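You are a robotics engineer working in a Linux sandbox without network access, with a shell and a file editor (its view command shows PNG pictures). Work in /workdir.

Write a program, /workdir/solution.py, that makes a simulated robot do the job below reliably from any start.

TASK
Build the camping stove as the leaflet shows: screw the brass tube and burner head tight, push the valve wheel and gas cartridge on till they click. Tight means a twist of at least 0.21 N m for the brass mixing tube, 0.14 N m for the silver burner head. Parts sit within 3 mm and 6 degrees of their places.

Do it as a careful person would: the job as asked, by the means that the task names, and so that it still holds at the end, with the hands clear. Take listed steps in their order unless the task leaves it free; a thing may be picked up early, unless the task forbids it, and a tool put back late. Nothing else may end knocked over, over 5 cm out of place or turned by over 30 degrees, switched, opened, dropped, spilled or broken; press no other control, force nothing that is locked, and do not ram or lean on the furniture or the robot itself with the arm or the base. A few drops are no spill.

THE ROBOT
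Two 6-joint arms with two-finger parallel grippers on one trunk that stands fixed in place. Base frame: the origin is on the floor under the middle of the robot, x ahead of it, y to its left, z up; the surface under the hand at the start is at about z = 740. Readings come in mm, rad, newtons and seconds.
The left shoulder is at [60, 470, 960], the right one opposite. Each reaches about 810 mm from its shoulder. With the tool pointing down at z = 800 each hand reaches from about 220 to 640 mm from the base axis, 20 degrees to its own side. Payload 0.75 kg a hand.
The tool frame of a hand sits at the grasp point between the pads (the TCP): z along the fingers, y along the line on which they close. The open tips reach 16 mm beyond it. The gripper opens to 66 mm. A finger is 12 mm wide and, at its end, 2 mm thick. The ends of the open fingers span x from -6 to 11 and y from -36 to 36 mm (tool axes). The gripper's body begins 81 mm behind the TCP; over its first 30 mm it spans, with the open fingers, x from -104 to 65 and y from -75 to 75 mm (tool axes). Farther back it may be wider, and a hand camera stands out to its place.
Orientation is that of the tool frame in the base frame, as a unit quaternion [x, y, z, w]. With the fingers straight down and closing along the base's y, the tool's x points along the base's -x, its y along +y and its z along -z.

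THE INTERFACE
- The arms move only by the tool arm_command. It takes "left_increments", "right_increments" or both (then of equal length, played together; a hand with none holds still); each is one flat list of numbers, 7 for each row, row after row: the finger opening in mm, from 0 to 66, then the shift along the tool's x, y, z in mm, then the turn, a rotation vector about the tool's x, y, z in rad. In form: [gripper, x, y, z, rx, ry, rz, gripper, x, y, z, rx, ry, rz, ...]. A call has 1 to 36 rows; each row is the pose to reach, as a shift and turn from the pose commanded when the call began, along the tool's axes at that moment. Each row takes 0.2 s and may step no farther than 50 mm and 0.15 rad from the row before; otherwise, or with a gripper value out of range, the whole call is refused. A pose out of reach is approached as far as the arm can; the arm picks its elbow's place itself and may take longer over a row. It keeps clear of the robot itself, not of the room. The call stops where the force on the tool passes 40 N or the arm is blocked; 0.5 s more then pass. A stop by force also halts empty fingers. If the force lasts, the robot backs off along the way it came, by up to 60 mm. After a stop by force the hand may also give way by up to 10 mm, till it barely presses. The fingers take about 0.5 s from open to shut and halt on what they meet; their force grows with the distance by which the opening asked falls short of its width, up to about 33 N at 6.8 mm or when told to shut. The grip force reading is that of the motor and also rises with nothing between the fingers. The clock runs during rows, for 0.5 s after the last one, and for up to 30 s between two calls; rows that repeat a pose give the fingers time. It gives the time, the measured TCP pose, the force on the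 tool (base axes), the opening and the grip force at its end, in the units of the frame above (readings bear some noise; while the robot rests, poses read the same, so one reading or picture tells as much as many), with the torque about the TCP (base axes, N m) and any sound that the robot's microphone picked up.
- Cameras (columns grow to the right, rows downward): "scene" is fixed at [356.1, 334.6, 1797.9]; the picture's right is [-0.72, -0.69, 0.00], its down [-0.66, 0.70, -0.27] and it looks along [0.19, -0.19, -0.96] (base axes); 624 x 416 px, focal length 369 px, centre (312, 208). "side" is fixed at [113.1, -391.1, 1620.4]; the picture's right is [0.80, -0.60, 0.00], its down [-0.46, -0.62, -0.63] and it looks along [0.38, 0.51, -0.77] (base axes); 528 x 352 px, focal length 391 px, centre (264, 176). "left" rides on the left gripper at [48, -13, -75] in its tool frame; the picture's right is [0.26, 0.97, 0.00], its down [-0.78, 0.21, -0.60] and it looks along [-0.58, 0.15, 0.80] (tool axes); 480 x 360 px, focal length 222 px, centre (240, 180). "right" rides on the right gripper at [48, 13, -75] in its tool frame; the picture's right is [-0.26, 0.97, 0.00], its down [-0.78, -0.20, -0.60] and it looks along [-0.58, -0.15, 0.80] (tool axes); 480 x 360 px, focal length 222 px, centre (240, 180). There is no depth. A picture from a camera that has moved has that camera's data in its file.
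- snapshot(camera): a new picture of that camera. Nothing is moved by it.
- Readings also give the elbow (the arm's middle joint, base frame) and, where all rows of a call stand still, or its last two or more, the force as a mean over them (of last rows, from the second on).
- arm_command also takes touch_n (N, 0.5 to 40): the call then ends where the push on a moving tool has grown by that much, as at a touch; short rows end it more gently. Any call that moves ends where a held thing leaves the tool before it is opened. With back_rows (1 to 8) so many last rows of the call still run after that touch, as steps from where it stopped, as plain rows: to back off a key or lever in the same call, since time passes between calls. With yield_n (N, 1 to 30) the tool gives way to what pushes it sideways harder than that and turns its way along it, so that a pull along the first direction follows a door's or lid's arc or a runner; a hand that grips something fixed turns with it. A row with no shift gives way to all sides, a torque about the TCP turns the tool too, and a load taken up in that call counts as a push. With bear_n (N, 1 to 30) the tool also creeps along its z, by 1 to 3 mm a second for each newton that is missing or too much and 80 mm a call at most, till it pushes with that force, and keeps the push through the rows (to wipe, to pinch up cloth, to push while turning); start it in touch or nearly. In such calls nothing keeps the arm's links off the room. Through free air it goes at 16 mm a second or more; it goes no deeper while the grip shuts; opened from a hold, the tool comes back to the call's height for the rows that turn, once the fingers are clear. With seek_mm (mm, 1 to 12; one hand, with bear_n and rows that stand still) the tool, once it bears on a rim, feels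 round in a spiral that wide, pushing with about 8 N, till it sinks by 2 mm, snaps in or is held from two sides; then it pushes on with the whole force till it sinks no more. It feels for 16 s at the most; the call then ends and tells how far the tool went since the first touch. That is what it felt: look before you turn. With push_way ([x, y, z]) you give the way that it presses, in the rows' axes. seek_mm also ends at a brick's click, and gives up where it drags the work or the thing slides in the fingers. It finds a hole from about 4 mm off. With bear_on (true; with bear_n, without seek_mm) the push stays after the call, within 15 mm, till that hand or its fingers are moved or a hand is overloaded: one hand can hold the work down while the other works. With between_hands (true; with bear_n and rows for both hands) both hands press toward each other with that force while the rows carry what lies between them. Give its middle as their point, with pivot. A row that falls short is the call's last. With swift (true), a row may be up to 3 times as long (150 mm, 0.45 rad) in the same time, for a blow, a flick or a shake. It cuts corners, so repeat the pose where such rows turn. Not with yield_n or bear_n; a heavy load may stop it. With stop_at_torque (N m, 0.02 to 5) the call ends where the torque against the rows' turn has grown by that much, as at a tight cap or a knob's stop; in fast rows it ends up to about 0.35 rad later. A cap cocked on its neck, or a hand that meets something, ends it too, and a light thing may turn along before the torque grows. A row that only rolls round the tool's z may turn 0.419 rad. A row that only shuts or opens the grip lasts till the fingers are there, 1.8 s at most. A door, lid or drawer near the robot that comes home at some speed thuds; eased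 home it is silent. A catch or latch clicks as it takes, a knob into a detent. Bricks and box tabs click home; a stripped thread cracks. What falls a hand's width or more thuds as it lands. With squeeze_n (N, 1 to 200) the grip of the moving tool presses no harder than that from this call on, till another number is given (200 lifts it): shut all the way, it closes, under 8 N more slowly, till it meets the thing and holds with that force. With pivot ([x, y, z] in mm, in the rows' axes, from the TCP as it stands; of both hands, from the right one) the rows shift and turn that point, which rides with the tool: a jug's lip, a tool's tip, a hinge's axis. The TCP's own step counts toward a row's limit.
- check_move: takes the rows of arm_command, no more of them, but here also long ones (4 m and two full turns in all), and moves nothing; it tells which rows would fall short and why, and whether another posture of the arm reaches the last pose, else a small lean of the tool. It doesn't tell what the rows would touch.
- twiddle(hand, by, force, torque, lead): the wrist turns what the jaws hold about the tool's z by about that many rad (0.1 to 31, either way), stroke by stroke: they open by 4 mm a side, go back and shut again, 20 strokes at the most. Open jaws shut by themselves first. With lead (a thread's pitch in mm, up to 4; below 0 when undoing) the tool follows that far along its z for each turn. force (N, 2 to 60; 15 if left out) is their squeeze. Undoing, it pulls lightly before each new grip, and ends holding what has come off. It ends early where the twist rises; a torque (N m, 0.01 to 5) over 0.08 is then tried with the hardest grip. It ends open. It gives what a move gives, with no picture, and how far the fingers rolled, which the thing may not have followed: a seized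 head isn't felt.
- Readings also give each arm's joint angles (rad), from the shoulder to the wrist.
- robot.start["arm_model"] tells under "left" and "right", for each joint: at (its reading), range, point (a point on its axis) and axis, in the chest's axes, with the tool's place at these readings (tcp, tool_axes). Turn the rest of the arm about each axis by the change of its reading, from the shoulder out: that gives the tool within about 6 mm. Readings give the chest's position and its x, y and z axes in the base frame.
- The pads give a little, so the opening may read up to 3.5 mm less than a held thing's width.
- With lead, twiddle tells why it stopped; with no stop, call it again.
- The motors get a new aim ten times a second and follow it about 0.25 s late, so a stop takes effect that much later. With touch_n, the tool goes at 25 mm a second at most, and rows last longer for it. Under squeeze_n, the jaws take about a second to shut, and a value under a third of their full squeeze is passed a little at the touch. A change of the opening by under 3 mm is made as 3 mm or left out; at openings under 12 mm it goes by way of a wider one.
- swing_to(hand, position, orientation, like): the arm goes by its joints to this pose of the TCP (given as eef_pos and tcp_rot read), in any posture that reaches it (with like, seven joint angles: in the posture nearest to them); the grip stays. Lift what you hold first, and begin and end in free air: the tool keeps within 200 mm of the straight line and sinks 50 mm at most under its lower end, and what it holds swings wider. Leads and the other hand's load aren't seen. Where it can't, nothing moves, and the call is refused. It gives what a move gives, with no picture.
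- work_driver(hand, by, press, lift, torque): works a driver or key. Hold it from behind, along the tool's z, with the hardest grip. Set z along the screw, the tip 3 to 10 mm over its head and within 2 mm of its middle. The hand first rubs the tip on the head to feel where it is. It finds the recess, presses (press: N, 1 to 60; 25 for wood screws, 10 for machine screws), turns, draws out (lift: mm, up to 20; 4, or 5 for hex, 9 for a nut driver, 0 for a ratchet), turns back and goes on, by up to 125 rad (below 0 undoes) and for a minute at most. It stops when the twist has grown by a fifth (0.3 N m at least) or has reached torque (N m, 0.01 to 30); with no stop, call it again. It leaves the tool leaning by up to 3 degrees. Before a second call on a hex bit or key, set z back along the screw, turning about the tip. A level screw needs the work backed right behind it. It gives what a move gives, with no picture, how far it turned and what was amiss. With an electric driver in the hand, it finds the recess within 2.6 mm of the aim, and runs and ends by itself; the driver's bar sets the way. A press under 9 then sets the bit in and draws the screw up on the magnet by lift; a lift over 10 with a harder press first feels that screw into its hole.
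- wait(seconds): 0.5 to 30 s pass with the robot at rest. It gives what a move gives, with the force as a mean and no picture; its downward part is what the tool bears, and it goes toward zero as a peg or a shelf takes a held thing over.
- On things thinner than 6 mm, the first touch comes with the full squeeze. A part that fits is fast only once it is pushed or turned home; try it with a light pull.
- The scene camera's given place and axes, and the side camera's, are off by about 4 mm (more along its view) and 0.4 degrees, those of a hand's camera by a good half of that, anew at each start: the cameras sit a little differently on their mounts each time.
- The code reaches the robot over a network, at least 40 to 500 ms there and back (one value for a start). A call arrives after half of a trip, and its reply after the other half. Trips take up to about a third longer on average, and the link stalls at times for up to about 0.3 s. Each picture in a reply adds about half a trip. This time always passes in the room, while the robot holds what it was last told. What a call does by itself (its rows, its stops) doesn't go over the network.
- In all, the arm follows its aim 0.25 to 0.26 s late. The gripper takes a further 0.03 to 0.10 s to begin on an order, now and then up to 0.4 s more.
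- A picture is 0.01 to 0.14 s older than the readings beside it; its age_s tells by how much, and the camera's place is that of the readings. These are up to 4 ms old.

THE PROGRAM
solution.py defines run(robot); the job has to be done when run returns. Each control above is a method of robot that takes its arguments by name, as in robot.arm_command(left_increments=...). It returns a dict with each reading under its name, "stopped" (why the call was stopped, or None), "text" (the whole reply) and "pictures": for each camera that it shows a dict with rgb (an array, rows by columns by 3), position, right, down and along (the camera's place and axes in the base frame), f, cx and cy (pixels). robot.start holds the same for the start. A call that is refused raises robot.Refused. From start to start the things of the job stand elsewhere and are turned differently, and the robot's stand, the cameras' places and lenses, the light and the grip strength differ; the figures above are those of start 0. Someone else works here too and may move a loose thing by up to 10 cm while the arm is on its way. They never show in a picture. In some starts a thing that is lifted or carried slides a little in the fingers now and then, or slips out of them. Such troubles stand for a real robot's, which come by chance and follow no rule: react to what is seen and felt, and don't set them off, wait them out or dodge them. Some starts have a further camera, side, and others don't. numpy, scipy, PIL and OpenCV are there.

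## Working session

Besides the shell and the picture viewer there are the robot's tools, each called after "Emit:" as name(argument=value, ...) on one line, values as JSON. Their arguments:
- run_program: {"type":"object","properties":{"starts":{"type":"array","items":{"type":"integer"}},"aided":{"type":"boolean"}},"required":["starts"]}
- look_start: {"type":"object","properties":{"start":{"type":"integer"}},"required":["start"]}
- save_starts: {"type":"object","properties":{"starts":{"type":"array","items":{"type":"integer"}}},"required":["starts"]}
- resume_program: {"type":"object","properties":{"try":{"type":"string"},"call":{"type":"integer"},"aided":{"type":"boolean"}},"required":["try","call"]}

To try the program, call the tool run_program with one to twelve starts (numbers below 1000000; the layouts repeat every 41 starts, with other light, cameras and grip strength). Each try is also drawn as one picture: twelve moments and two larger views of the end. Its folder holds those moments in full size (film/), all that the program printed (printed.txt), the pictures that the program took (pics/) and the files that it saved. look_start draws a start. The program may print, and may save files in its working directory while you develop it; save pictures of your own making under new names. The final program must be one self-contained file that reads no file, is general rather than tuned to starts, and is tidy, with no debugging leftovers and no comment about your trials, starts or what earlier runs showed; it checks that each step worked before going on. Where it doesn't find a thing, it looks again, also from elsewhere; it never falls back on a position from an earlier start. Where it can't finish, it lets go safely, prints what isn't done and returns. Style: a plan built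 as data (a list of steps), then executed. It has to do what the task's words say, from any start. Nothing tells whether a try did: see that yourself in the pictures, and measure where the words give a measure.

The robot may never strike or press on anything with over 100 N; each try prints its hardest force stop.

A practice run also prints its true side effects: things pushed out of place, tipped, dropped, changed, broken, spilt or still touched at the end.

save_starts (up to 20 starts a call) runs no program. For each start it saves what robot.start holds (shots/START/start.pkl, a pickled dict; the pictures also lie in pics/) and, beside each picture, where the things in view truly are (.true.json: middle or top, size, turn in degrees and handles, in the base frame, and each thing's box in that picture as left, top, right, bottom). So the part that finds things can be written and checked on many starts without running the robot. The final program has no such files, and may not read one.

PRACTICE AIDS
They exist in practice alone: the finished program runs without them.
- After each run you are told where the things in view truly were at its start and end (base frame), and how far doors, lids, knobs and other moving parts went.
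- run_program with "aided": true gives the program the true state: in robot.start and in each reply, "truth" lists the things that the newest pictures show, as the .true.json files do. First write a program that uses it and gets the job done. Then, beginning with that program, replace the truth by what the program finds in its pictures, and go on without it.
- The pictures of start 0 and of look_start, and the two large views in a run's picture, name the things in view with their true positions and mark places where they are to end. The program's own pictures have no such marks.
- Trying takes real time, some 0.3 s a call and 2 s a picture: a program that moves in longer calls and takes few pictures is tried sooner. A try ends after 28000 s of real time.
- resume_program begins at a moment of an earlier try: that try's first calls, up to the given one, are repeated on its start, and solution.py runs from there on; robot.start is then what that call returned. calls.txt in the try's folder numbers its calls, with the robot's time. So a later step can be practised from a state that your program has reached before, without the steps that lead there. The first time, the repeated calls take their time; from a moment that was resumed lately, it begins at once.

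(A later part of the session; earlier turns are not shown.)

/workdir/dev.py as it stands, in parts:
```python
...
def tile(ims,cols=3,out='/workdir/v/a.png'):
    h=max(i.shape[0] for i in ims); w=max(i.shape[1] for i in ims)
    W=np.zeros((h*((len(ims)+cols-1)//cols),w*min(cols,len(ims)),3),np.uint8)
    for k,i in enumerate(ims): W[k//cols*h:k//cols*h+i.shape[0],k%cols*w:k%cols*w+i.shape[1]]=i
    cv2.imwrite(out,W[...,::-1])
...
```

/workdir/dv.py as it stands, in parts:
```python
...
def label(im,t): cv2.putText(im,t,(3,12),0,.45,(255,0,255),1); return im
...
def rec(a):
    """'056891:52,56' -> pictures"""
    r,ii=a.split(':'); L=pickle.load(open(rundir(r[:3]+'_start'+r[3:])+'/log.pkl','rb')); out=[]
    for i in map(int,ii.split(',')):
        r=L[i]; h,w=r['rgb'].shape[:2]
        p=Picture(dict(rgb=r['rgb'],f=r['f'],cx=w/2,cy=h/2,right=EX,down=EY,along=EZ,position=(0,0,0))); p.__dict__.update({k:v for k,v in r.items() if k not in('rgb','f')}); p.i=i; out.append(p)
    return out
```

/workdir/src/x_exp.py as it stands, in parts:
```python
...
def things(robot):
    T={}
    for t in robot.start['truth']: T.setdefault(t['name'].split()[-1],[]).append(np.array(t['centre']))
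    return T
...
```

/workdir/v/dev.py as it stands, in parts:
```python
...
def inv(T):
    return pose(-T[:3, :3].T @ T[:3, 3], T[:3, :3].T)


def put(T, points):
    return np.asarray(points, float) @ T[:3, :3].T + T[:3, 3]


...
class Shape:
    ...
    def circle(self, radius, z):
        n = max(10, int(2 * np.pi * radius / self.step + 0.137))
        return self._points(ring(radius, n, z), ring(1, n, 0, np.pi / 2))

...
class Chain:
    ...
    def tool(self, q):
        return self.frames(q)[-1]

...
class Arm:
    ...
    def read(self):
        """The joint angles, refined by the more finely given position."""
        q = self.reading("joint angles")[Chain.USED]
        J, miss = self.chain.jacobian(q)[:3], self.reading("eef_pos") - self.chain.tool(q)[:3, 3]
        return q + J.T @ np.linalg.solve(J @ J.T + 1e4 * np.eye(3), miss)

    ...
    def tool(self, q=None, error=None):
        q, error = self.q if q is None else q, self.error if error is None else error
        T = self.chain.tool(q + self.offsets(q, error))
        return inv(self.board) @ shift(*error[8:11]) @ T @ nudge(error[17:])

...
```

```bash
cd /workdir; ls runs | tail -15; grep -n "STEP\|TROUBLE\|relay\|direct\|shown\|slid\|pick " runs/060_start910/notes.txt | sed -n 1,200p | cut -c1-170 | awk '/STEP pot arm 3/{f=1} f' | head -90
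```

```text
059_start884
059_start886
059_start889
060_start874
060_start890
060_start896
060_start903
060_start907
060_start910
060_start911
060_start915
060_start921
060_start925
060_start930
060_start940
487:[1844] STEP pot arm 3
488:[1844] relay 7.01 direct inf
491:[1870] pick left pot arm 3 gap 2.1 off [-0.34 -0.78 -0.56  0.27  0.09 -0.05]
497:[1898] pick right pot arm 3 gap 1.7 off [-0.53 -0.32  0.15  0.15 -0.11 -0.1 ]
501:  l shown n95 sup0.87 z0.5 [-0.1  -0.32  2.2   0.01  0.72 -0.04] #135
502:[1924]   shown 0 0 [-0.18 -0.02  1.02  0.    0.54 -0.01]
503:[1931] direct 2.95 stretch 391.02 tilt 69.57 lean 0.0
518:[1958] TROUBLE the pot arm 3 doesn't go into its seat
520:[1962] STEP pot arm 3
523:  l shown n114 sup0.85 z1.0 [ 4.04 -0.89  0.28  0.13 -8.29 -0.1 ] #139
524:[1979]   shown 0 1 [ 4.06 -0.04  0.34  0.   -8.1  -0.07]
525:[1986] relay 10.48 direct 3.67
526:[1986] direct 3.67 stretch 389.73 tilt 77.63 lean 0.0
541:[2014] TROUBLE the pot arm 3 doesn't go into its seat
543:[2018] STEP pot arm 3
546:  l shown n120 sup0.79 z1.0 [-2.27  0.   -4.1   0.07 -1.64 -0.04] #143
547:[2035]   shown 0 2 [-2.19  0.03 -3.98  0.02 -1.62 -0.01]
548:[2042] relay 10.28 direct 3.91
549:[2042] direct 3.91 stretch 385.75 tilt 79.23 lean 0.0
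564:[2071] TROUBLE the pot arm 3 doesn't go into its seat
566:[2074] STEP pot arm 3
569:  l shown n116 sup0.77 z1.0 [-3.36  0.36 -3.9   0.11 -0.14  0.03] #147
570:[2092]   shown 0 1 [-2.77  0.1  -3.18  0.04 -0.01  0.04]
571:[2099] relay 10.48 direct 3.99
572:[2099] direct 3.99 stretch 382.53 tilt 79.26 lean 0.0
587:[2128] TROUBLE the pot arm 3 doesn't go into its seat
589:[2131] STEP pot arm 3
592:  l shown n131 sup0.80 z0.7 [ 4.97 -0.33 -0.22  0.15 -6.52 -0.05] #151
593:[2149]   shown 0 1 [ 4.8  -0.04 -0.24 -0.01 -6.4  -0.03]
594:[2156] relay 10.21 direct inf
599:[2180] pick left pot arm 3 gap 1.7 off [-0.17 -0.44 -0.29  0.04  0.45 -0.08]
603:  r shown n148 sup0.80 z0.7 [ 0.97  0.34 -3.1   0.12 -2.11 -0.08] #156
604:[2206]   shown 0 1 [ 1.16  0.07 -2.46  0.05 -1.98 -0.02]
605:[2213] relay 12.1 direct inf
610:[2234] pick right pot arm 3 gap 1.7 off [ 0.4   1.04  0.23 -0.14 -0.13 -0.13]
614:  l shown n126 sup0.75 z1.0 [-4.13  0.    2.86  0.02 -0.07  0.  ] #161
615:[2257]   shown 0 2 [-4.02  0.    2.78  0.01 -0.06 -0.  ]
616:[2264] relay 10.32 direct inf
621:[2288] pick left pot arm 3 gap 2.1 off [ 0.33  1.21  0.38 -0.09 -0.11  0.02]
625:  r shown n140 sup0.82 z0.8 [ 0.54 -0.6  -0.24 -0.09  2.31 -0.06] #166
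626:[2311]   shown 0 1 [ 0.03 -0.09 -0.19 -0.06  2.08 -0.01]
627:[2319] relay 12.2 direct inf
632:[2339] pick right pot arm 3 gap 1.7 off [-0.16 -0.1   0.2  -0.2   0.43 -0.05]
636:  l shown n130 sup0.78 z0.2 [-0.88  0.12 -0.12 -0.03 -0.01  0.02] #171
637:[2365]   shown 0 0 [-0.43  0.01 -0.06 -0.    0.04  0.  ]
638:[2372] relay 10.33 direct inf
643:[2394] pick left pot arm 3 gap 2.1 off [ 0.02  1.34 -0.57 -0.19 -0.33 -0.04]
645:[2408] TROUBLE no hand can bring the pot arm 3 to its place
647:[2412] STEP pot arm 3
650:  r shown n174 sup0.80 z0.5 [ 0.33 -0.59  0.68 -0.16 -0.05  0.01] #176
651:[2423]   shown 0 0 [ 0.2  -0.1   0.33 -0.07 -0.09  0.  ]
652:[2430] relay 11.46 direct inf
657:[2450] pick right pot arm 3 gap 1.7 off [-0.47 -0.52 -0.04 -0.01  0.34 -0.03]
661:  l shown n136 sup0.66 z0.6 [-0.95  0.34  0.69 -0.05  4.66  0.05] #181
662:[2476]   shown 0 1 [-1.24  0.01  0.55 -0.    4.5   0.01]
663:[2483] relay 10.29 direct inf
668:[2504] pick left pot arm 3 gap 1.9 off [-0.33  1.22 -0.22 -0.17  0.11  0.04]
672:  r shown n145 sup0.83 z0.3 [ 0.46 -0.22  0.34 -0.07  0.44 -0.07] #186
673:[2528]   shown 0 0 [ 0.09 -0.04  0.16 -0.03  0.27 -0.01]
674:[2536] relay 12.2 direct inf
679:[2559] pick right pot arm 3 gap 1.7 off [-0.5   0.59  0.1   0.36 -0.16 -0.23]
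683:  l shown n130 sup0.76 z0.2 [-0.85  0.14 -0.14 -0.03 -0.05  0.01] #191
684:[2585]   shown 0 0 [-0.41  0.01 -0.07 -0.01  0.    0.  ]
685:[2592] relay 10.32 direct inf
690:[2615] pick left pot arm 3 gap 1.7 off [-0.72  1.38 -0.7  -0.53 -0.05  0.06]
694:  r shown n146 sup0.83 z0.4 [ 0.42 -0.47 -0.28 -0.14  0.06 -0.06] #196
695:[2638]   shown 0 0 [ 0.19 -0.08 -0.12 -0.06  0.01 -0.01]
696:[2646] relay 12.2 direct inf
701:[2667] pick right pot arm 3 gap 1.7 off [-0.75 -0.66  0.55  0.37 -0.49  0.02]
703:[2680] TROUBLE no hand can bring the pot arm 3 to its place
705:[2684] STEP pot arm 3
708:  l shown n129 sup0.77 z0.3 [-0.72  0.05 -1.18  0.01 -0.25  0.01] #201
709:[2697]   shown 0 0 [-0.3   0.   -0.56 -0.01 -0.17  0.  ]
710:[2704] relay 10.32 direct inf
715:[2727] pick left pot arm 3 gap 2.1 off [ 0.35  1.34  1.   -0.03  0.12 -0.12]
719:  r shown n144 sup0.81 z1.0 [ 0.77 -0.69  0.75 -0.11  0.03 -0.04] #206
720:[2751]   shown 0 0 [ 0.42 -0.1   0.36 -0.07 -0.08 -0.01]
721:[2758] relay 12.2 direct inf
726:[2777] pick right pot arm 3 gap 1.7 off [-0.71 -0.03  0.07 -0.03 -0.11  0.  ]
730:  l shown n130 sup0.78 z0.2 [-0.77 -0.13 -0.5   0.03 -0.    0.02] #211
731:[2803]   shown 0 0 [-0.38 -0.   -0.23  0.    0.04  0.  ]
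732:[2810] relay 10.32 direct inf
737:[2832] pick left pot arm 3 gap 2.1 off [-0.4   1.44  0.74  0.17 -0.23 -0.32]
741:  r shown n143 sup0.85 z0.6 [ 0.3  -0.73  0.7  -0.16  0.35 -0.07] #216
742:[2857]   shown 0 0 [ 0.04 -0.12  0.34 -0.08  0.22 -0.02]
743:[2864] relay 12.2 direct inf
748:[2883] pick right pot arm 3 gap 1.7 off [ 1.14  0.77 -0.06 -0.32  0.09 -0.39]
752:  l shown n131 sup0.75 z0.1 [ 0.39  0.05 -0.17  0.05 -0.38  0.02] #221
753:[2909]   shown 0 0 [ 0.28  0.01 -0.09  0.01 -0.34  0.  ]
754:[2916] relay 10.32 direct inf
```

```bash
cd /workdir; cat src/f_bench.py
```

```text
# ---------------------------------------------------------------- the bench
def spread(x, y, z, rx, ry, rz):
    """Covariance of a pose from its standard deviations (mm and degrees)."""
    return np.diag([x, y, z, rx * DEG, ry * DEG, rz * DEG]) ** 2


def carried(cov, T):
    """A pose covariance in the axes of a frame that has the pose T in the former one."""
    R, (x, y, z) = T[:3, :3], T[:3, 3]
    A = block_diag(R.T, R.T)
    A[:3, 3:] = -R.T @ np.array([[0, -z, y], [z, 0, -x], [-y, x, 0]])
    return A @ cov @ A.T


FIRM = spread(0.1, 0.1, 0.1, 0.1, 0.1, 0.1)


class Thing:
    """A thing with its pose on what bears it: the board, another thing, or a hand."""

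    def __init__(self, name, shape, T, landmark=False, lost=False):
        self.name, self.shape, self.landmark = name, shape, landmark
        self.bearer, self.rest, self.cov, self.lost = None, T, FIRM, lost
        self.misses = []  # spots beside its seat's axis at which it has stood on the rim
        self.views = []  # places from which a hand's camera has looked for it; a look in vain counts twice
        self.slides = 0  # how often it has been seen to slide in the fingers

    @property
    def holder(self):
        return self.bearer if isinstance(self.bearer, Arm) else None

    @property
    def T(self):
        if self.bearer is None:
            return self.rest
        return (self.holder.tool() if self.holder else self.bearer.T) @ self.rest

    @property
    def spot(self):
        """The point of the board under the thing's middle."""
        return put(self.T, self.shape.ball[0]) * [1, 1, 0]

    @property
    def height(self):
        """How far the thing's lowest point is above the board."""
        return put(self.T, self.shape.skin)[:, 2].min()

    def within(self, other):
        """Whether this is the other thing or is borne by it."""
        return self is other or isinstance(self.bearer, Thing) and self.bearer.within(other)

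    def lay(self, bearer, cov, T=None):
        T = self.T if T is None else T
        self.bearer, self.rest, self.cov, self.lost = bearer, np.eye(4), cov, False
        self.rest = inv(self.T) @ T

    def lose(self):
        """Notes that the thing has to be looked for; till then it counts as lying under its last place."""
        self.lay(None, spread(5, 5, 1, 1, 1, 5), shift(z=-self.height) @ self.T)
        self.lost = True

    def relabel(self, S):
        """Counts the thing as turned by S, which leaves it looking the same."""
        self.rest, self.cov = self.rest @ S, carried(self.cov, S)


class Bench:
    """What is known of the things, and the means to look at them and to keep clear of them."""

    def __init__(self, robot):
        self.robot, self.sounds = robot, []
        self.arms = self.left, self.right = [Arm(robot, side, self.sounds) for side in ("left", "right")]
        self.things = {}
        self.add("table", TABLE, np.eye(4))
        self.add("leaflet", LEAFLET, np.eye(4))
        self.add("board", BOARD, np.eye(4), landmark=True)
        self.add("body", BODY, np.eye(4), landmark=True)
        self.add("cartridge", CARTRIDGE, shift(115, -141.9, 32.5) @ turn(EX, np.pi / 2))
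        for name, shape in (("dish", DISH), ("tube", TUBE), ("head", HEAD), ("wheel", WHEEL)):
            self.add(name, shape, shift(z=-500), lost=True)
        for k, T in enumerate(PETAL_RACKS):
            self.add(f"petal {k + 1}", PETAL, T @ turn(EX, 2.16 * DEG), landmark=True)
        for k, T in enumerate(ARM_RACKS):
            self.add(f"pot arm {k + 1}", POT_ARM, T @ turn(EX, 2.4 * DEG), landmark=True)

    def add(self, name, *args, **options):
        self.things[name] = Thing(name, *args, **options)

    def other(self, arm):
        return self.left if arm is self.right else self.right

    def shift_board(self, T):
        """Notes where the board lies in the base frame."""
        for arm in self.arms:
            arm.board = pose(T[:3, 3], rot(EZ * rotvec(T)[2]))

    @contextmanager
    def supposing(self, places):
        """Lets the planning go on as if some things had other poses on what bears them."""
        before = {thing: thing.rest for thing in places}
        try:
            for thing, T in places.items():
                thing.rest = T
            yield
        finally:
            for thing, T in before.items():
                thing.rest = T

    def snapped(self):
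        """Whether a catch has been heard to take, and not to come undone since."""
        return self.sounds[-1:] == ["snap"]

    # Looking.
    def picture(self, camera):
        return Picture(self.robot.snapshot(camera=camera)["pictures"][camera])

    def screens(self, arm, without):
        back = inv(arm.camera())
        screens = [(shape(round(a.gap)), back @ a.tool(), 1.5)
                   for shape, a in ((finger_shape, arm), (hand_shape, self.other(arm)))]
        for thing in self.things.values():
            if thing not in without and thing.shape not in (TABLE, LEAFLET):
                doubt = np.sqrt(np.trace(thing.cov[:3, :3]))
                screens.append((thing.shape, back @ thing.T, -0.15 if doubt < 1 else min(doubt, 4)))
        return screens

    def look(self, arm):
        """Takes a picture with the hand's camera and learns from the landmarks where the hand is."""
        picture = self.picture(arm.side)
        arm.q = arm.chain.solve(picture.given @ inv(arm.mount), arm.q)
        landmarks = [thing for thing in self.things.values() if thing.landmark]
        shape, screens, J = Shape(2.5), self.screens(arm, landmarks), arm.expect()
        for thing in landmarks:
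            shape.add(thing.shape, thing.T)
        blur = carried(spread(0.1, 0.1, 0.2, 0.04, 0.04, 0.04), inv(arm.camera()))

        def sought(cov):
            return Fit(picture, shape, inv(arm.camera()), J @ cov @ J.T + blur, screens).search(1200).refine()

        fit = sought(arm.cov)
        if fit.count > 100 and fit.support < 0.55:  # the board isn't where it is taken to be
            wider = sought(arm.cov + arm.sliding(6))
            NOTE("wider", fit.count, fit.support, wider.support, wider.surprise)
            if wider.support > max(0.6, fit.support + 0.12):
                fit, arm.cov = wider, arm.cov + arm.sliding(6)
                self.things["body"].lay(None, spread(2, 2, 1, 1, 1, 2), np.eye(4))
        # A few edges may fit in a wrong place, too.
        picture.located = fit.support > 0.5 and fit.count > 40 and fit.surprise < min(6, 2 + fit.count / 50)
        if picture.located:
            arm.learn(fit, J)
        TRACE("look", arm, fit)
        return picture

    def fit(self, arm, picture, thing, T=None, cov=None):
        """Fits a thing, with all that it bears, to the hand's picture, near where it is expected."""
        T, cov = thing.T if T is None else T, thing.cov if cov is None else cov
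        parts = [part for part in self.things.values() if part.within(thing)]
        shape = Shape(thing.shape.step)
        for part in parts:
            shape.add(part.shape, inv(thing.T) @ part.T)
        wide, narrow = (Fit(picture, shape, inv(arm.camera()) @ T, cov, self.screens(arm, parts)) for _ in range(2))
        # Print and clutter may lead the coarse search astray.
        return max(wide.search().refine(), narrow.search(blurs=[1.5]).refine(), key=lambda fit: fit.merit)

    def measure(self, arm, picture, thing, *doubts, least=0.55):
        """Corrects a thing's pose from the hand's picture; gives how well it fits, or 0 if it isn't there.

        Each further doubt is granted only if it leads to a clearly better fit.
        """
        best = None
        for doubt in doubts:
            if best is None or best.support < 0.68:
                fit = self.fit(arm, picture, thing, cov=thing.cov + doubt)
                TRACE(thing.name, arm, fit)
                if fit.count >= 15 and fit.support > (best.support + 0.07 if best else least):
                    best = fit
        if best:
            thing.rest, thing.cov = thing.rest @ nudge(best.x), best.cov
        return best.support if best else 0

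    def askew(self, arm, picture, thing, support):
        """Whether a round part that fits poorly fits clearly better leaning or turned; then that pose is noted."""
        if support > 0.48 or SORTS[thing.shape].flat:
            return False
        middle = shift(*thing.shape.ball[0])
        doubt = carried(spread(4, 4, 4, 10, 10, 6), inv(middle))
        starts = [thing.T @ middle @ pose(R=rot(lean * DEG)) @ inv(middle) for lean in (0 * EZ, *ring(22, 6))]
        fit = max((self.fit(arm, picture, thing, T, doubt) for T in starts), key=lambda fit: fit.merit)
        TRACE(thing.name, arm, fit)
        better = fit.count > 30 and fit.support > max(0.55, support + 0.17)
        NOTE("askew", thing.name, support, fit.support, better, gap(thing.T, arm.camera() @ fit.T) * [1, 1, 1, 57, 57, 57])
        if better:
            thing.lay(thing.bearer, fit.cov, arm.camera() @ fit.T)
        return better

    # Keeping clear.
    def clearance(self, arm, q, opening=None, load=None, ignore=(), limit=30.0):
        """The least distance from the arm, and from a load (shape, pose in the tool), to other things."""
        T = arm.tool(q)
        bodies = [(hand_shape(round(arm.opening if opening is None else opening)), T)]
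        if load:
            bodies.append((load[0], T @ load[1]))
        others = [(thing.shape, thing.T) for thing in self.things.values()
                  if thing not in ignore and thing.bearer is not arm]
        other = self.other(arm)
        if other not in ignore:
            others.append((hand_shape(round(other.gap), 25), other.tool()))
        frames = [inv(arm.board) @ F for F in arm.chain.frames(q)]
        links = np.linspace(frames[2][:3, 3], frames[4][:3, 3], 16)
        for shape, S in others:
            for body, B in bodies:
                limit = apart(body, B, shape, S, limit)
            limit = min(limit, shape.distance(put(inv(S), links), limit + 32) - 32)
        return limit

    def clear(self, arm, a, b, margin):
        """Whether the straight way between two postures keeps the margin, or gains it from its ends."""
        load = arm.held and (arm.held.shape, arm.held.rest)
        length = np.abs(b - a) @ [650, 650, 500, 250, 250, 110]
        ends = [min(margin, self.clearance(arm, q, load=load, limit=margin + 60)) for q in (a, b)]
        done = 0.0
        while done < length:
            wanted = min(margin, *(end - 2 + 0.06 * max(0, far - 60) for end, far in zip(ends, (done, length - done))))
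            room = self.clearance(arm, a + (b - a) * done / length, load=load, limit=margin + 60)
            if room < wanted:
                return False
            done += max(12, 1.5 * (room - wanted))
        return True

    def detours(self, arm, q):
        """Postures by way of which a hand may leave or reach the posture q; the nearest first."""
        T = arm.tool(q)
        ways = [-T[:3, 2], EZ] + ([(T @ arm.held.rest)[:3, 2]] if arm.held else [])
        near = [arm.solve(pose(way * far) @ T, q) for far in (30, 55, 100) for way in ways]
        near += [q + [0, -k * share, k * (share - 1), 0, k, 0] for k in (0.12, 0.3, 0.5) for share in (1, 1.6)]
        return sorted((p for p in near if p is not None), key=lambda p: np.abs(p - q).sum())

    def route(self, arm, goal, margin=20):
        """A way through free air to a posture: straight, or with a detour at either end."""
        rng, ends = np.random.default_rng(2), []
        for q in (arm.q, goal):
            near = self.detours(arm, q)
            near += [near[rng.integers(len(near))] + rng.normal(0, [0.1, 0.15, 0.2, 0.2, 0.3, 0.2]) for _ in range(25)]
            ends.append([tuple(q)] + [tuple(p) for p in near if arm.chain.easy(p)])

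        @lru_cache(None)
        def clear(a, b):
            return a == b or self.clear(arm, np.array(a), np.array(b), margin)

        for i, j in sorted(np.ndindex(*map(len, ends)), key=sum)[:300]:
            up, down = ends[0][i], ends[1][j]
            if clear(ends[0][0], up) and clear(down, ends[1][0]) and clear(up, down):
                NOTE("route", i, j) if i + j > 8 else None
                return np.array(list(dict.fromkeys([ends[0][0], up, down, ends[1][0]])))
        raise Trouble(f"there is no free way for the {arm.side} hand")

    def travel(self, arm, goal):
        stops = self.route(arm, goal)
        arm.follow([q for a, b in zip(stops, stops[1:]) for q in np.linspace(a, b, 9)[1:]])

    def park(self, arm):
        """Takes a hand up and out to its own side, where it hides nothing from the fixed cameras."""
        if np.abs(arm.parking - arm.q).max() > 0.1:
            self.travel(arm, arm.parking)

    def viewpoint(self, arm, point, heading, tilt, distance, row=100):
        """The posture in which the camera sees a point from that far, or None."""
        q = arm.solve(arm.viewing(point, heading, tilt, distance, row))
        load = arm.held and (arm.held.shape, arm.held.rest)
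        return q if q is not None and self.clearance(arm, q, load=load) > 15 else None

    def visit(self, arm, point, heading, tilt, distance):
        """Goes to see a point about from there (heading is off the shoulder's bearing); tells whether it can."""
        views = (self.viewpoint(arm, point, arm.bearing(point) + heading * share, tilt + more, distance + farther)
                 for farther in (0, 60) for share in (1, 0.7, 0.4) for more in np.arange(0, 1.1, 0.2))
        q = next((q for q in views if q is not None), None)
        if q is not None:
            self.travel(arm, q)
        return q is not None
```

```bash
cd /workdir; sed -n 487,594p runs/060_start910/notes.txt | cut -c1-190
```

```text
[1844] STEP pot arm 3
[1844] relay 7.01 direct inf
  l look n396 sup0.75 z1.0 [-0.13 -0.2  -0.29 -0.06  0.1   0.01] #129
  l look n236 sup0.77 z1.6 [ 0.31  0.22  0.14 -0.03  0.04  0.08] #130
[1870] pick left pot arm 3 gap 2.1 off [-0.34 -0.78 -0.56  0.27  0.09 -0.05]
[1874] lifted 65.03 2.1
  l look n67 sup0.88 z0.5 [ 0.01  0.1  -0.01  0.01  0.01  0.06] #131
  l pot arm 3 n93 sup0.80 z1.3 [ 1.15 -0.26  0.03 -0.02 -0.64  0.04] #131
  r look n225 sup0.78 z0.6 [ 0.08  0.03 -0.26 -0.    0.02 -0.01] #132
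  r look n234 sup0.79 z0.7 [ 0.12 -0.01 -0.27 -0.    0.01 -0.  ] #133
[1898] pick right pot arm 3 gap 1.7 off [-0.53 -0.32  0.15  0.15 -0.11 -0.1 ]
[1910] lifted 196.61 1.7
  r look n465 sup0.79 z1.6 [-0.11  0.23 -0.6   0.02  0.09  0.04] #134
  l look n491 sup0.83 z1.3 [-0.11 -0.15 -0.35  0.07 -0.06  0.03] #135
  l shown n95 sup0.87 z0.5 [-0.1  -0.32  2.2   0.01  0.72 -0.04] #135
[1924]   shown 0 0 [-0.18 -0.02  1.02  0.    0.54 -0.01]
[1931] direct 2.95 stretch 391.02 tilt 69.57 lean 0.0
  r look n28 sup0.85 z0.7 [-0.04 -0.02 -0.22  0.1  -0.01  0.01] #136
  r body n455 sup0.69 z1.7 [ 0.56  0.57  0.17 -0.05 -0.09 -0.55] #136
  r dish n319 sup0.70 z1.4 [-0.04 -0.23  0.01  0.09 -0.04  0.21] #136
  r pot arm 3 n37 sup0.84 z0.7 [-0.22 -0.23  0.12 -0.18  0.06 -0.09] #136
[1944]   toward [0. 0.] 21 -> [ 2.11 -2.34 19.6  -0.38 -0.5   0.31] [-3.6 -7.7  6.2]
[1946]   toward [0. 0.] 16 -> [ 0.51  0.62 15.5  -0.02 -0.02  0.18] [-4.3 -7.3  5. ]
  r look n15 sup0.59 z0.4 [ 0.07  0.01  0.04 -0.02 -0.    0.05] #137
  r body n1184 sup0.72 z2.4 [ 0.79 -0.61 -0.33 -0.25 -0.19  0.11] #137
  r dish n852 sup0.73 z0.9 [-0.04 -0.09 -0.06  0.01  0.08 -0.06] #137
  r pot arm 3 n37 sup0.72 z0.6 [ 0.03 -0.01  0.04 -0.17  0.03  0.22] #137
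[1952]   try 0 [0. 0.] [0. 0.] [-0.36 -0.37 15.01]
[1954]   toward [0. 0.] 5 -> [-3.26 -0.61 14.98 -0.44  1.11 -0.1 ] [ -8.3 -12.2  14.1]
[1956]   toward [0. 0.] 2 -> [-5.16 -1.02 14.49 -0.25  1.8   0.1 ] [-6.  -9.3 14.6]
[1958]   toward [-1.63 -0.31] 22 -> [-0.82 -0.73 19.86 -0.17 -0.37  0.13] [ 5.2  8.2 -4.4]
[1958] TROUBLE the pot arm 3 doesn't go into its seat
CHECKPOINT potarm3+ call 749
[1962] STEP pot arm 3
  r look n459 sup0.77 z1.5 [ 0.01  0.09 -0.44  0.05  0.11  0.05] #138
  l look n489 sup0.83 z1.1 [-0.11 -0.17 -0.19  0.05 -0.06  0.05] #139
  l shown n114 sup0.85 z1.0 [ 4.04 -0.89  0.28  0.13 -8.29 -0.1 ] #139
[1979]   shown 0 1 [ 4.06 -0.04  0.34  0.   -8.1  -0.07]
[1986] relay 10.48 direct 3.67
[1986] direct 3.67 stretch 389.73 tilt 77.63 lean 0.0
  r look n0 sup0.00 z0.0 [0. 0. 0. 0. 0. 0.] #140
  r body n285 sup0.71 z1.9 [ 0.56  0.15 -0.24 -0.23  0.03 -0.26] #140
  r dish n224 sup0.73 z0.5 [-0.06 -0.03 -0.03 -0.    0.03  0.01] #140
  r pot arm 3 n34 sup0.84 z0.6 [-0.28 -0.12  0.    0.01  0.02 -0.17] #140
[2000]   toward [0. 0.] 21 -> [ 0.47  0.3  20.24  0.15 -0.    0.11] [-3.8 -8.1  3.1]
[2002]   toward [0. 0.] 16 -> [-1.32 -0.15 19.66 -0.    0.56  0.1 ] [-5.2 -7.2  8.6]
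  r look n0 sup0.00 z0.0 [0. 0. 0. 0. 0. 0.] #141
  r body n1028 sup0.73 z1.7 [-0.58 -0.18  0.12  0.24 -0.07  0.27] #141
  r dish n757 sup0.75 z0.4 [ 0.01 -0.11 -0.01 -0.01  0.02 -0.02] #141
  r pot arm 3 n34 sup0.67 z0.3 [-0.11  0.03 -0.01  0.06  0.01  0.11] #141
[2007]   try 0 [0. 0.] [0. 0.] [-2.9  -0.32 19.32]
[2009]   toward [0. 0.] 5 -> [-5.15 -1.22 19.36 -0.15  2.    0.26] [-4.6 -8.1 16. ]
[2011]   toward [0. 0.] 2 -> [-5.3  -1.24 19.38 -0.35  2.13  0.18] [-1.7 -2.7 19.1]
[2014]   toward [-2.57 -0.61] 22 -> [-0.45  0.13 19.6   0.17 -0.68  0.09] [ 4.   5.8 -3. ]
[2014] TROUBLE the pot arm 3 doesn't go into its seat
CHECKPOINT potarm3++ call 771
[2018] STEP pot arm 3
  r look n451 sup0.79 z1.1 [-0.02  0.18 -0.32  0.04  0.08  0.03] #142
  l look n484 sup0.83 z1.0 [-0.13 -0.12 -0.15  0.05 -0.06  0.02] #143
  l shown n120 sup0.79 z1.0 [-2.27  0.   -4.1   0.07 -1.64 -0.04] #143
[2035]   shown 0 2 [-2.19  0.03 -3.98  0.02 -1.62 -0.01]
[2042] relay 10.28 direct 3.91
[2042] direct 3.91 stretch 385.75 tilt 79.23 lean 0.0
  r look n0 sup0.00 z0.0 [0. 0. 0. 0. 0. 0.] #144
  r body n309 sup0.70 z1.6 [ 0.5   0.32 -0.31 -0.16  0.05 -0.05] #144
  r dish n230 sup0.73 z0.4 [-0.03 -0.04 -0.04 -0.    0.02  0.03] #144
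  r pot arm 3 n41 sup0.84 z0.5 [-0.33 -0.06  0.   -0.01  0.02 -0.14] #144
[2057]   toward [0. 0.] 21 -> [ 0.39  1.28 19.85  0.01 -0.16 -0.31] [-4.5 -6.7  5.9]
[2058]   toward [0. 0.] 16 -> [-1.3   0.27 19.7  -0.2   0.46  0.05] [-4.7 -7.2  8.2]
  r look n0 sup0.00 z0.0 [0. 0. 0. 0. 0. 0.] #145
  r body n999 sup0.71 z1.9 [-0.71 -0.18  0.46  0.19 -0.01  0.04] #145
  r dish n711 sup0.72 z0.6 [-0.04 -0.07 -0.01 -0.01  0.07 -0.04] #145
  r pot arm 3 n41 sup0.70 z0.7 [ 0.03  0.13  0.02  0.15 -0.05  0.24] #145
[2064]   try 0 [0. 0.] [0. 0.] [-2.61 -0.3  18.98]
[2066]   toward [0. 0.] 5 -> [-5.8  -1.79 19.06 -0.23  2.47  0.11] [-4.3 -6.5 16.1]
[2068]   toward [0. 0.] 2 -> [-5.68 -1.71 18.93 -0.32  2.44 -0.03] [-1.7 -3.  18.4]
[2071]   toward [-2.9  -0.89] 22 -> [ 0.36 -1.28 19.21  0.04 -0.83  0.31] [ 4.   7.4 -2.7]
[2071] TROUBLE the pot arm 3 doesn't go into its seat
CHECKPOINT potarm3+++ call 793
[2074] STEP pot arm 3
  r look n444 sup0.79 z1.2 [-0.08  0.07 -0.44  0.07  0.04  0.02] #146
  l look n480 sup0.84 z1.1 [-0.05 -0.1  -0.28  0.08 -0.03  0.05] #147
  l shown n116 sup0.77 z1.0 [-3.36  0.36 -3.9   0.11 -0.14  0.03] #147
[2092]   shown 0 1 [-2.77  0.1  -3.18  0.04 -0.01  0.04]
[2099] relay 10.48 direct 3.99
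[2099] direct 3.99 stretch 382.53 tilt 79.26 lean 0.0
  r look n0 sup0.00 z0.0 [0. 0. 0. 0. 0. 0.] #148
  r body n286 sup0.70 z1.3 [ 0.62  0.14 -0.24 -0.09  0.07 -0.15] #148
  r dish n225 sup0.74 z0.5 [-0.02 -0.07 -0.03  0.01  0.02  0.07] #148
  r pot arm 3 n46 sup0.86 z0.4 [-0.13  0.05 -0.01 -0.11  0.03 -0.08] #148
[2114]   toward [0. 0.] 21 -> [ 0.51  0.03 18.6  -0.08 -0.36  0.24] [-2.8 -7.2  5.9]
[2116]   toward [0. 0.] 16 -> [ 0.49  0.66 15.94 -0.05 -0.24  0.1 ] [-2.6 -6.3  6.1]
  r look n0 sup0.00 z0.0 [0. 0. 0. 0. 0. 0.] #149
  r body n1015 sup0.72 z1.8 [-0.89 -0.01  0.15  0.21 -0.06  0.13] #149
  r dish n732 sup0.72 z0.3 [-0.01 -0.04 -0.   -0.01  0.03 -0.01] #149
  r pot arm 3 n46 sup0.82 z0.4 [-0.04  0.03 -0.    0.04 -0.02  0.19] #149
[2122]   try 0 [0. 0.] [0. 0.] [-0.49 -0.99 14.55]
[2123]   toward [0. 0.] 5 -> [-2.52 -1.18 14.61 -0.3   1.06 -0.18] [-6.2 -9.5 12.3]
[2125]   toward [0. 0.] 2 -> [-5.41 -0.91 14.66 -0.27  1.81 -0.1 ] [-7.5 -8.6 11.9]
[2128]   toward [-1.26 -0.59] 22 -> [-0.38 -0.46 20.6  -0.4  -0.4  -0.14] [ 4.9  7.5 -5.2]
[2128] TROUBLE the pot arm 3 doesn't go into its seat
CHECKPOINT potarm3++++ call 815
[2131] STEP pot arm 3
  r look n442 sup0.78 z1.3 [-0.11  0.1  -0.51  0.06  0.04  0.02] #150
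  l look n475 sup0.83 z0.9 [-0.08 -0.1  -0.21  0.05 -0.02  0.04] #151
  l shown n131 sup0.80 z0.7 [ 4.97 -0.33 -0.22  0.15 -6.52 -0.05] #151
[2149]   shown 0 1 [ 4.8  -0.04 -0.24 -0.01 -6.4  -0.03]
[2156] relay 10.21 direct inf
```

```bash
cd /workdir; cat dv.py | head -80; cat t77.py; cat t78.py; cat mock.py | head -120
```

```text
"""offline helpers, second generation"""
import json, pickle, glob, sys, time
for f in sorted(glob.glob('/workdir/src/[a-k]_*.py')): exec(open(f).read())
_s=open('/workdir/dev.py').read(); exec(_s[_s.index('def loadpic'):_s.index('def fitpix')])
_s=open('/workdir/ba.py').read(); exec(_s[_s.index('MOUNT='):])
np.set_printoptions(precision=2,suppress=True,linewidth=170)
def TRACE(*a): pass
def rundir(run): return sorted(glob.glob(f'/workdir/runs/{run}*'))[-1]
def recs(run,tags=None):
    out=[]
    for i,r in enumerate(pickle.load(open(rundir(run)+'/log.pkl','rb'))):
        if tags is None or any(r['tag'].startswith(t) for t in tags):
            h,w=r['rgb'].shape[:2]
            p=Picture(dict(rgb=r['rgb'],f=r['f'],cx=w/2,cy=h/2,right=EX,down=EY,along=EZ,position=(0,0,0))); p.__dict__.update({k:v for k,v in r.items() if k not in('rgb','f')}); p.i=i; out.append(p)
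    return out
def hands(p): return [(finger_shape(round(p.gap)),inv(p.cam)@p.tool,2.5)]
def label(im,t): cv2.putText(im,t,(3,12),0,.45,(255,0,255),1); return im
def showfits(ps,cols=4,s=400,crop='auto',out='/workdir/v/a.png',skip=('look',),gamma=.7):
    ims=[]
    for p in ps:
        sets=[(f[2],COL[i%5]) for i,f in enumerate(p.fits) if f[0] not in skip and len(f[2])]
        ims.append(label(draw(p,sets,s,crop if sets else None,gamma=gamma),f'{p.i} {p.tag} '+' '.join(f'{f[3]:.2f}' for f in p.fits)))
    tile(ims,cols,out)
def load_ck(run,name):
    ids={k:v for k,v in globals().items() if isinstance(v,(Shape,type))}; ids['ROBOT']=None
    class U(pickle.Unpickler):
        def persistent_load(s,k): return ids[k]
    return U(open(f'{rundir(run)}/ck_{name}.pkl','rb')).load()[0]
def NOTE(*a): pass
SHAPES=lambda n:{'tab':TABLE,'lea':LEAFLET,'boa':BOARD,'bod':BODY,'car':CARTRIDGE,'dis':DISH,'tub':TUBE,'hea':HEAD,'whe':WHEEL,'pet':PETAL,'pot':POT_ARM}[n[:3]]
def scr(p,without):
    back=inv(p.cam)
    s=[(finger_shape(round(p.gap)),back@p.tool,1.5),(hand_shape(round(p.ogap)),back@p.otool,1.5)]
    return s+[(SHAPES(n),back@T,-0.15) for n,T in p.things.items() if n not in without and n not in('table','leaflet')]
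def refit(p,name,T,cov):
    a,b=(Fit(p,SHAPES(name),inv(p.cam)@T,cov,scr(p,[name])) for _ in range(2))
    return max(a.search().refine(),b.search(blurs=[1.5]).refine(),key=lambda f:f.merit)
def inhand(rest,slide,swing): return carried(spread(slide,0.2,slide,0.3,swing,0.3),pose(-PADS)@rest)
def rec(a):
    """'056891:52,56' -> pictures"""
    r,ii=a.split(':'); L=pickle.load(open(rundir(r[:3]+'_start'+r[3:])+'/log.pkl','rb')); out=[]
    for i in map(int,ii.split(',')):
        r=L[i]; h,w=r['rgb'].shape[:2]
        p=Picture(dict(rgb=r['rgb'],f=r['f'],cx=w/2,cy=h/2,right=EX,down=EY,along=EZ,position=(0,0,0))); p.__dict__.update({k:v for k,v in r.items() if k not in('rgb','f')}); p.i=i; out.append(p)
    return out
exec(open('dv.py').read())
import sys
ps=rec(sys.argv[1])
ims=[]
for p in ps:
    sets=[]
    for i,n in enumerate(('dish','pot arm 3','head')):
        f=Fit(p,SHAPES(n),inv(p.cam)@p.things[n],FIRM,scr(p,[n]))
        v=f.visible()
        if len(v[0]): sets.append((f.linear(*v)[0],[(255,0,0),(0,255,0),(0,0,255)][i]))
    im=cv2.resize((255*(p.rgb/255.)**.55).astype(np.uint8),None,fx=5,fy=5,interpolation=cv2.INTER_CUBIC)
    for pts,c in sets:
        for u,v in pts: cv2.circle(im,(int(u*5),int(v*5)),2,c,-1)
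    ims.append(label(np.ascontiguousarray(im[:700,750:1500]),str(p.i)))
    print(p.i, 'rest', gap(np.eye(4),inv(p.tool)@p.things['pot arm 3']), 'pads in plate',put(inv(p.things['pot arm 3'])@p.tool,PADS))
tile(ims,3,'v/a.png')
exec(open('dv.py').read())
import sys
ps=rec(sys.argv[1])
ims=[]
for p in ps:
    f=[f for f in p.fits if f[0]=='shown'][-1]
    c=f[2].mean(0)
    im=cv2.resize((255*(p.rgb/255.)**.55).astype(np.uint8),None,fx=5,fy=5,interpolation=cv2.INTER_CUBIC)
    for u,v in f[2]: cv2.circle(im,(int(u*5),int(v*5)),2,(0,255,0),-1)
    x,y=int(np.clip(c[0]*5-350,0,1700)),int(np.clip(c[1]*5-350,0,1100))
    ims.append(label(np.ascontiguousarray(im[y:y+700,x:x+700]),f'{p.i} {f[3]:.2f}'))
    T=inv(p.otool)@p.cam@f[1]
    print(p.i,'rest by the fit',gap(np.eye(4),T),'pads in plate',put(inv(T),PADS))
tile(ims,3,'v/a.png')
"""kinematic stand-in for smoke tests: python mock.py START"""
import json,sys,pickle,time
exec(open('solution.py').read())
class Mock:
    class Refused(Exception): pass
    def __init__(s,n):
        s.start=pickle.load(open(f'shots/{n}/start.pkl','rb')); T=json.load(open(f'shots/{n}/pics/000_scene.true.json'))['things']
        names={t['name'] for t in T}
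        s.start['truth']=T+[t for t in json.load(open(f'shots/{n}/pics/000_side.true.json'))['things'] if t['name'] not in names]
        s.C={k:Chain(s.start,k) for k in('left','right')}; s.r=dict(s.start); s.r['text']=''; s.calls=s.pics=0
        s.q={k:np.array(s.start[k+'_joint angles'])[Chain.USED] for k in s.C}; s.g={k:66 for k in s.C}
    def reply(s):
        s.r=dict(s.r); s.calls+=1
        for k,C in s.C.items():
            s.r[k+'_joint angles']=np.insert(s.q[k],2,0); s.r[k+'_eef_pos']=C.tool(s.q[k])[:3,3]
            g=s.g[k]; B=BENCH[0]; a=B.left if k=='left' else B.right
            for t in B.things.values():
                if t.shape in SORTS and (t is a.held or t.shape.distance(put(inv(t.T)@a.tool(s.q[k]),[[3,0,10],[3,0,0]]),5)<2.5): g=max(g,SORTS[t.shape].width-1.2)
            if g<2 and TAG[0]=="": g=26
            s.r[k+'_finger_gap']=g
        return s.r
    def arm_command(s,**kw):
        for k,C in s.C.items():
            if k+'_increments' in kw:
                rows=np.array(kw[k+'_increments']).reshape(-1,7); T0=P=C.tool(s.q[k]); assert len(rows)<=36
                for r in rows:
                    T=T0@nudge(r[1:]); d=gap(P,T); assert np.linalg.norm(d[:3])<50 and np.linalg.norm(d[3:])<.15,d
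                    s.q[k]=C.solve(T,s.q[k]); P=T; s.g[k]=r[0]; s.r['time_s']+=.2
                    assert (s.q[k]>C.low).all() and (s.q[k]<C.high).all(),s.q[k]
        s.r['time_s']+=.5; return s.reply()
    def snapshot(s,camera): s.pics+=1; return s.start
    def wait(s,**k): return s.reply()
    twiddle=swing_to=wait
def _look(s,arm):
    s.robot._r.pics+=1; p=type('P',(),{})(); p.located=True; return p
Bench.look=_look; Bench.measure=lambda s,*a,**k:True; Arm.BANDS=Arm.BANDS*1e-3
def checkpoint(*a): pass
Carrier.check_hold=Carrier.check_slide=lambda *a:None; Carrier.read_face=lambda *a:True
Bench.fit=lambda *a,**k:type('F',(),dict(merit=0,support=0))()
def _sf(s,arm,p,thing,seat): return np.array([0,0,0,0,.08*(TAG[0]=='review' and not hasattr(thing,'redone') and thing.name[-1] in os.environ.get('REDO','')),0])
_h=Fitter.hold
def _hold(s,t,seat):
    if not t.holder: t.redone=1
    _h(s,t,seat)
Fitter.hold=_hold
import os
def PEEK(*a): pass
Arm.SAG=0; WEIGHTS.clear()
Fitter.seat_fit=_sf
def TRACE(*a): pass
def tr(F): return {t['name'].split()[-1]:t for t in F.robot.start['truth']}
def fb(F): c=tr(F)['board']['centre']; F.true=shift(c[0],c[1]+60,755); F.bench.shift_board(F.true); F.cameras['scene']=inv(F.true)
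def sv(F):
    for a in F.bench.arms: F.bench.park(a)
    for n in('dish','tube','head','wheel'):
        t=tr(F)[n]; th=F.bench.things[n]
        if th.lost: th.lay(None,LYING,inv(F.true)@shift(*t['centre'][:2],755)@turn(EZ,(t['yaw']+180)*DEG))
def loc(F,th): sv(F); assert F.close_look(th.T[:3,3]*[1,1,0],150+1.2*th.shape.ball[1])[0]
def ov(F,name,slid=0):
    a=F.bench.left; v=a.chain.tool(a.q)[:3,3]-put(F.true,(165,-500,0)); an=np.arctan2(v[1],v[0])-np.arctan2(790,-260)
    p=type('P',(),{})(); p.given=np.eye(4); return p,inv(F.true@shift(165,-500)@turn(EZ,an)@shift(-165,500))
Finder.find_board=fb; Finder.survey=sv; Finder.locate=loc; Finder.overview=ov
def sn(s):
    if np.random.rand()<.3: s.sounds.append('snap')
    return bool(s.sounds)
Bench.snapped=sn; Fitter.twist=lambda s,a:.4
if __name__=='__main__':
  for n in sys.argv[1:]:
    m=Mock(int(n)); t0=time.time(); run(m); print('start',n,'calls',m.calls,'pics',m.pics,'robot s',round(m.r['time_s']),'cpu',round(time.time()-t0))
```

```bash
cd /workdir; cat > t80.py <<'E'
exec(open('dv.py').read())
import sys
ps=rec('060910:134,136,138,140,142,144,146,148')
ims=[]
for k,p in enumerate(ps):
    ref=ps[k|1]
    rest=inv(ref.tool)@ref.things['pot arm 3']
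    T=inv(p.cam)@p.tool@rest
    im=cv2.resize((255*(p.rgb/255.)**.55).astype(np.uint8),None,fx=4,fy=4,interpolation=cv2.INTER_CUBIC)
    pts=put(T,np.array([(x,y,z) for x in(-7.93,7.93) for y in(-1.5,1.5) for z in (0,10,20)]))
    uv=pts[:,:2]/pts[:,2:]*p.f+[240,180]
    for u,v in uv: cv2.circle(im,(int(u*4),int(v*4)),2,(0,255,0),-1)
    c=uv.mean(0)*4
    x,y=int(np.clip(c[0]-190,0,1500)),int(np.clip(c[1]-300,0,800))
    if k==0: X,Y=x,y
    ims.append(label(np.ascontiguousarray(im[Y:Y+600,X:X+380]),str(p.i)))
tile(ims,4,'v/a.png')
E
python t80.py
```

```text
(no output)
```

View /workdir/v/a.png

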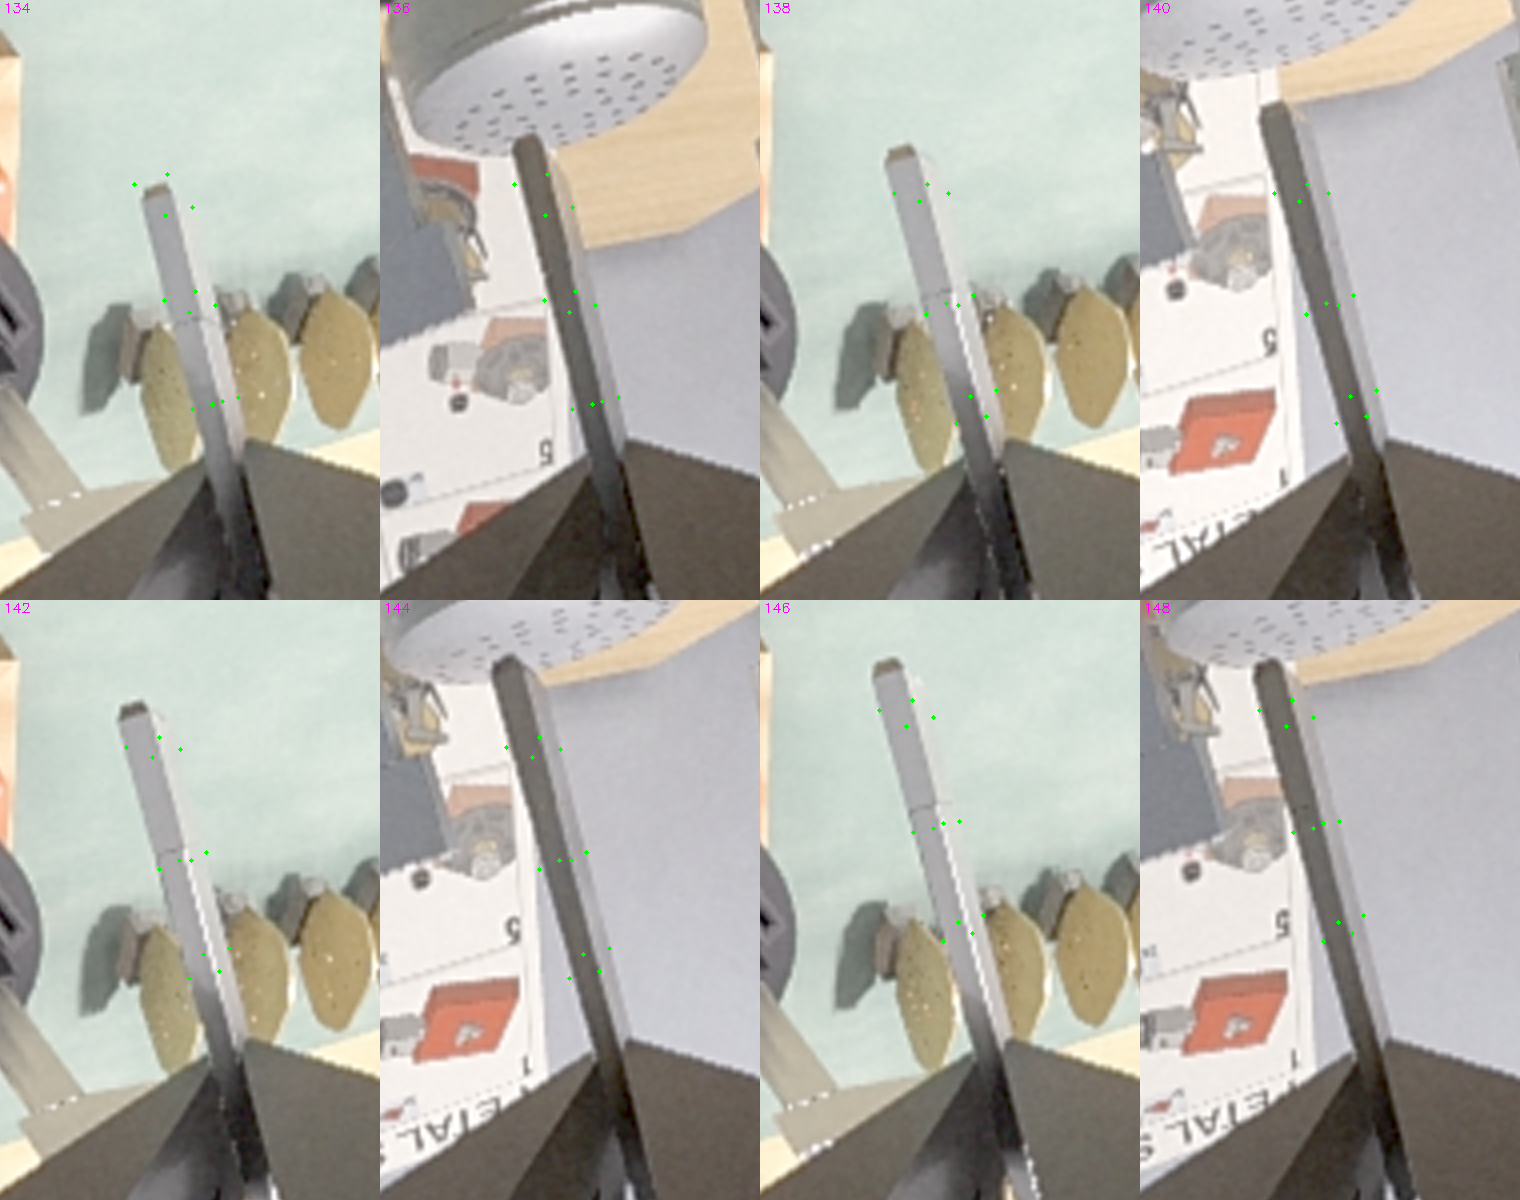

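```bash
cd /workdir; python t78.py 060910:135,139,143
```

```text
135 rest by the fit [31.54  0.32 20.08 -2.58 -0.    1.79] pads in plate [-3.42  0.32 29.2 ]
139 rest by the fit [33.56  1.14 16.78  2.44  0.   -1.97] pads in plate [-2.77  1.03 30.67]
143 rest by the fit [36.95  0.39 20.22  2.42  0.   -2.  ] pads in plate [ 0.76  0.28 34.7 ]
```

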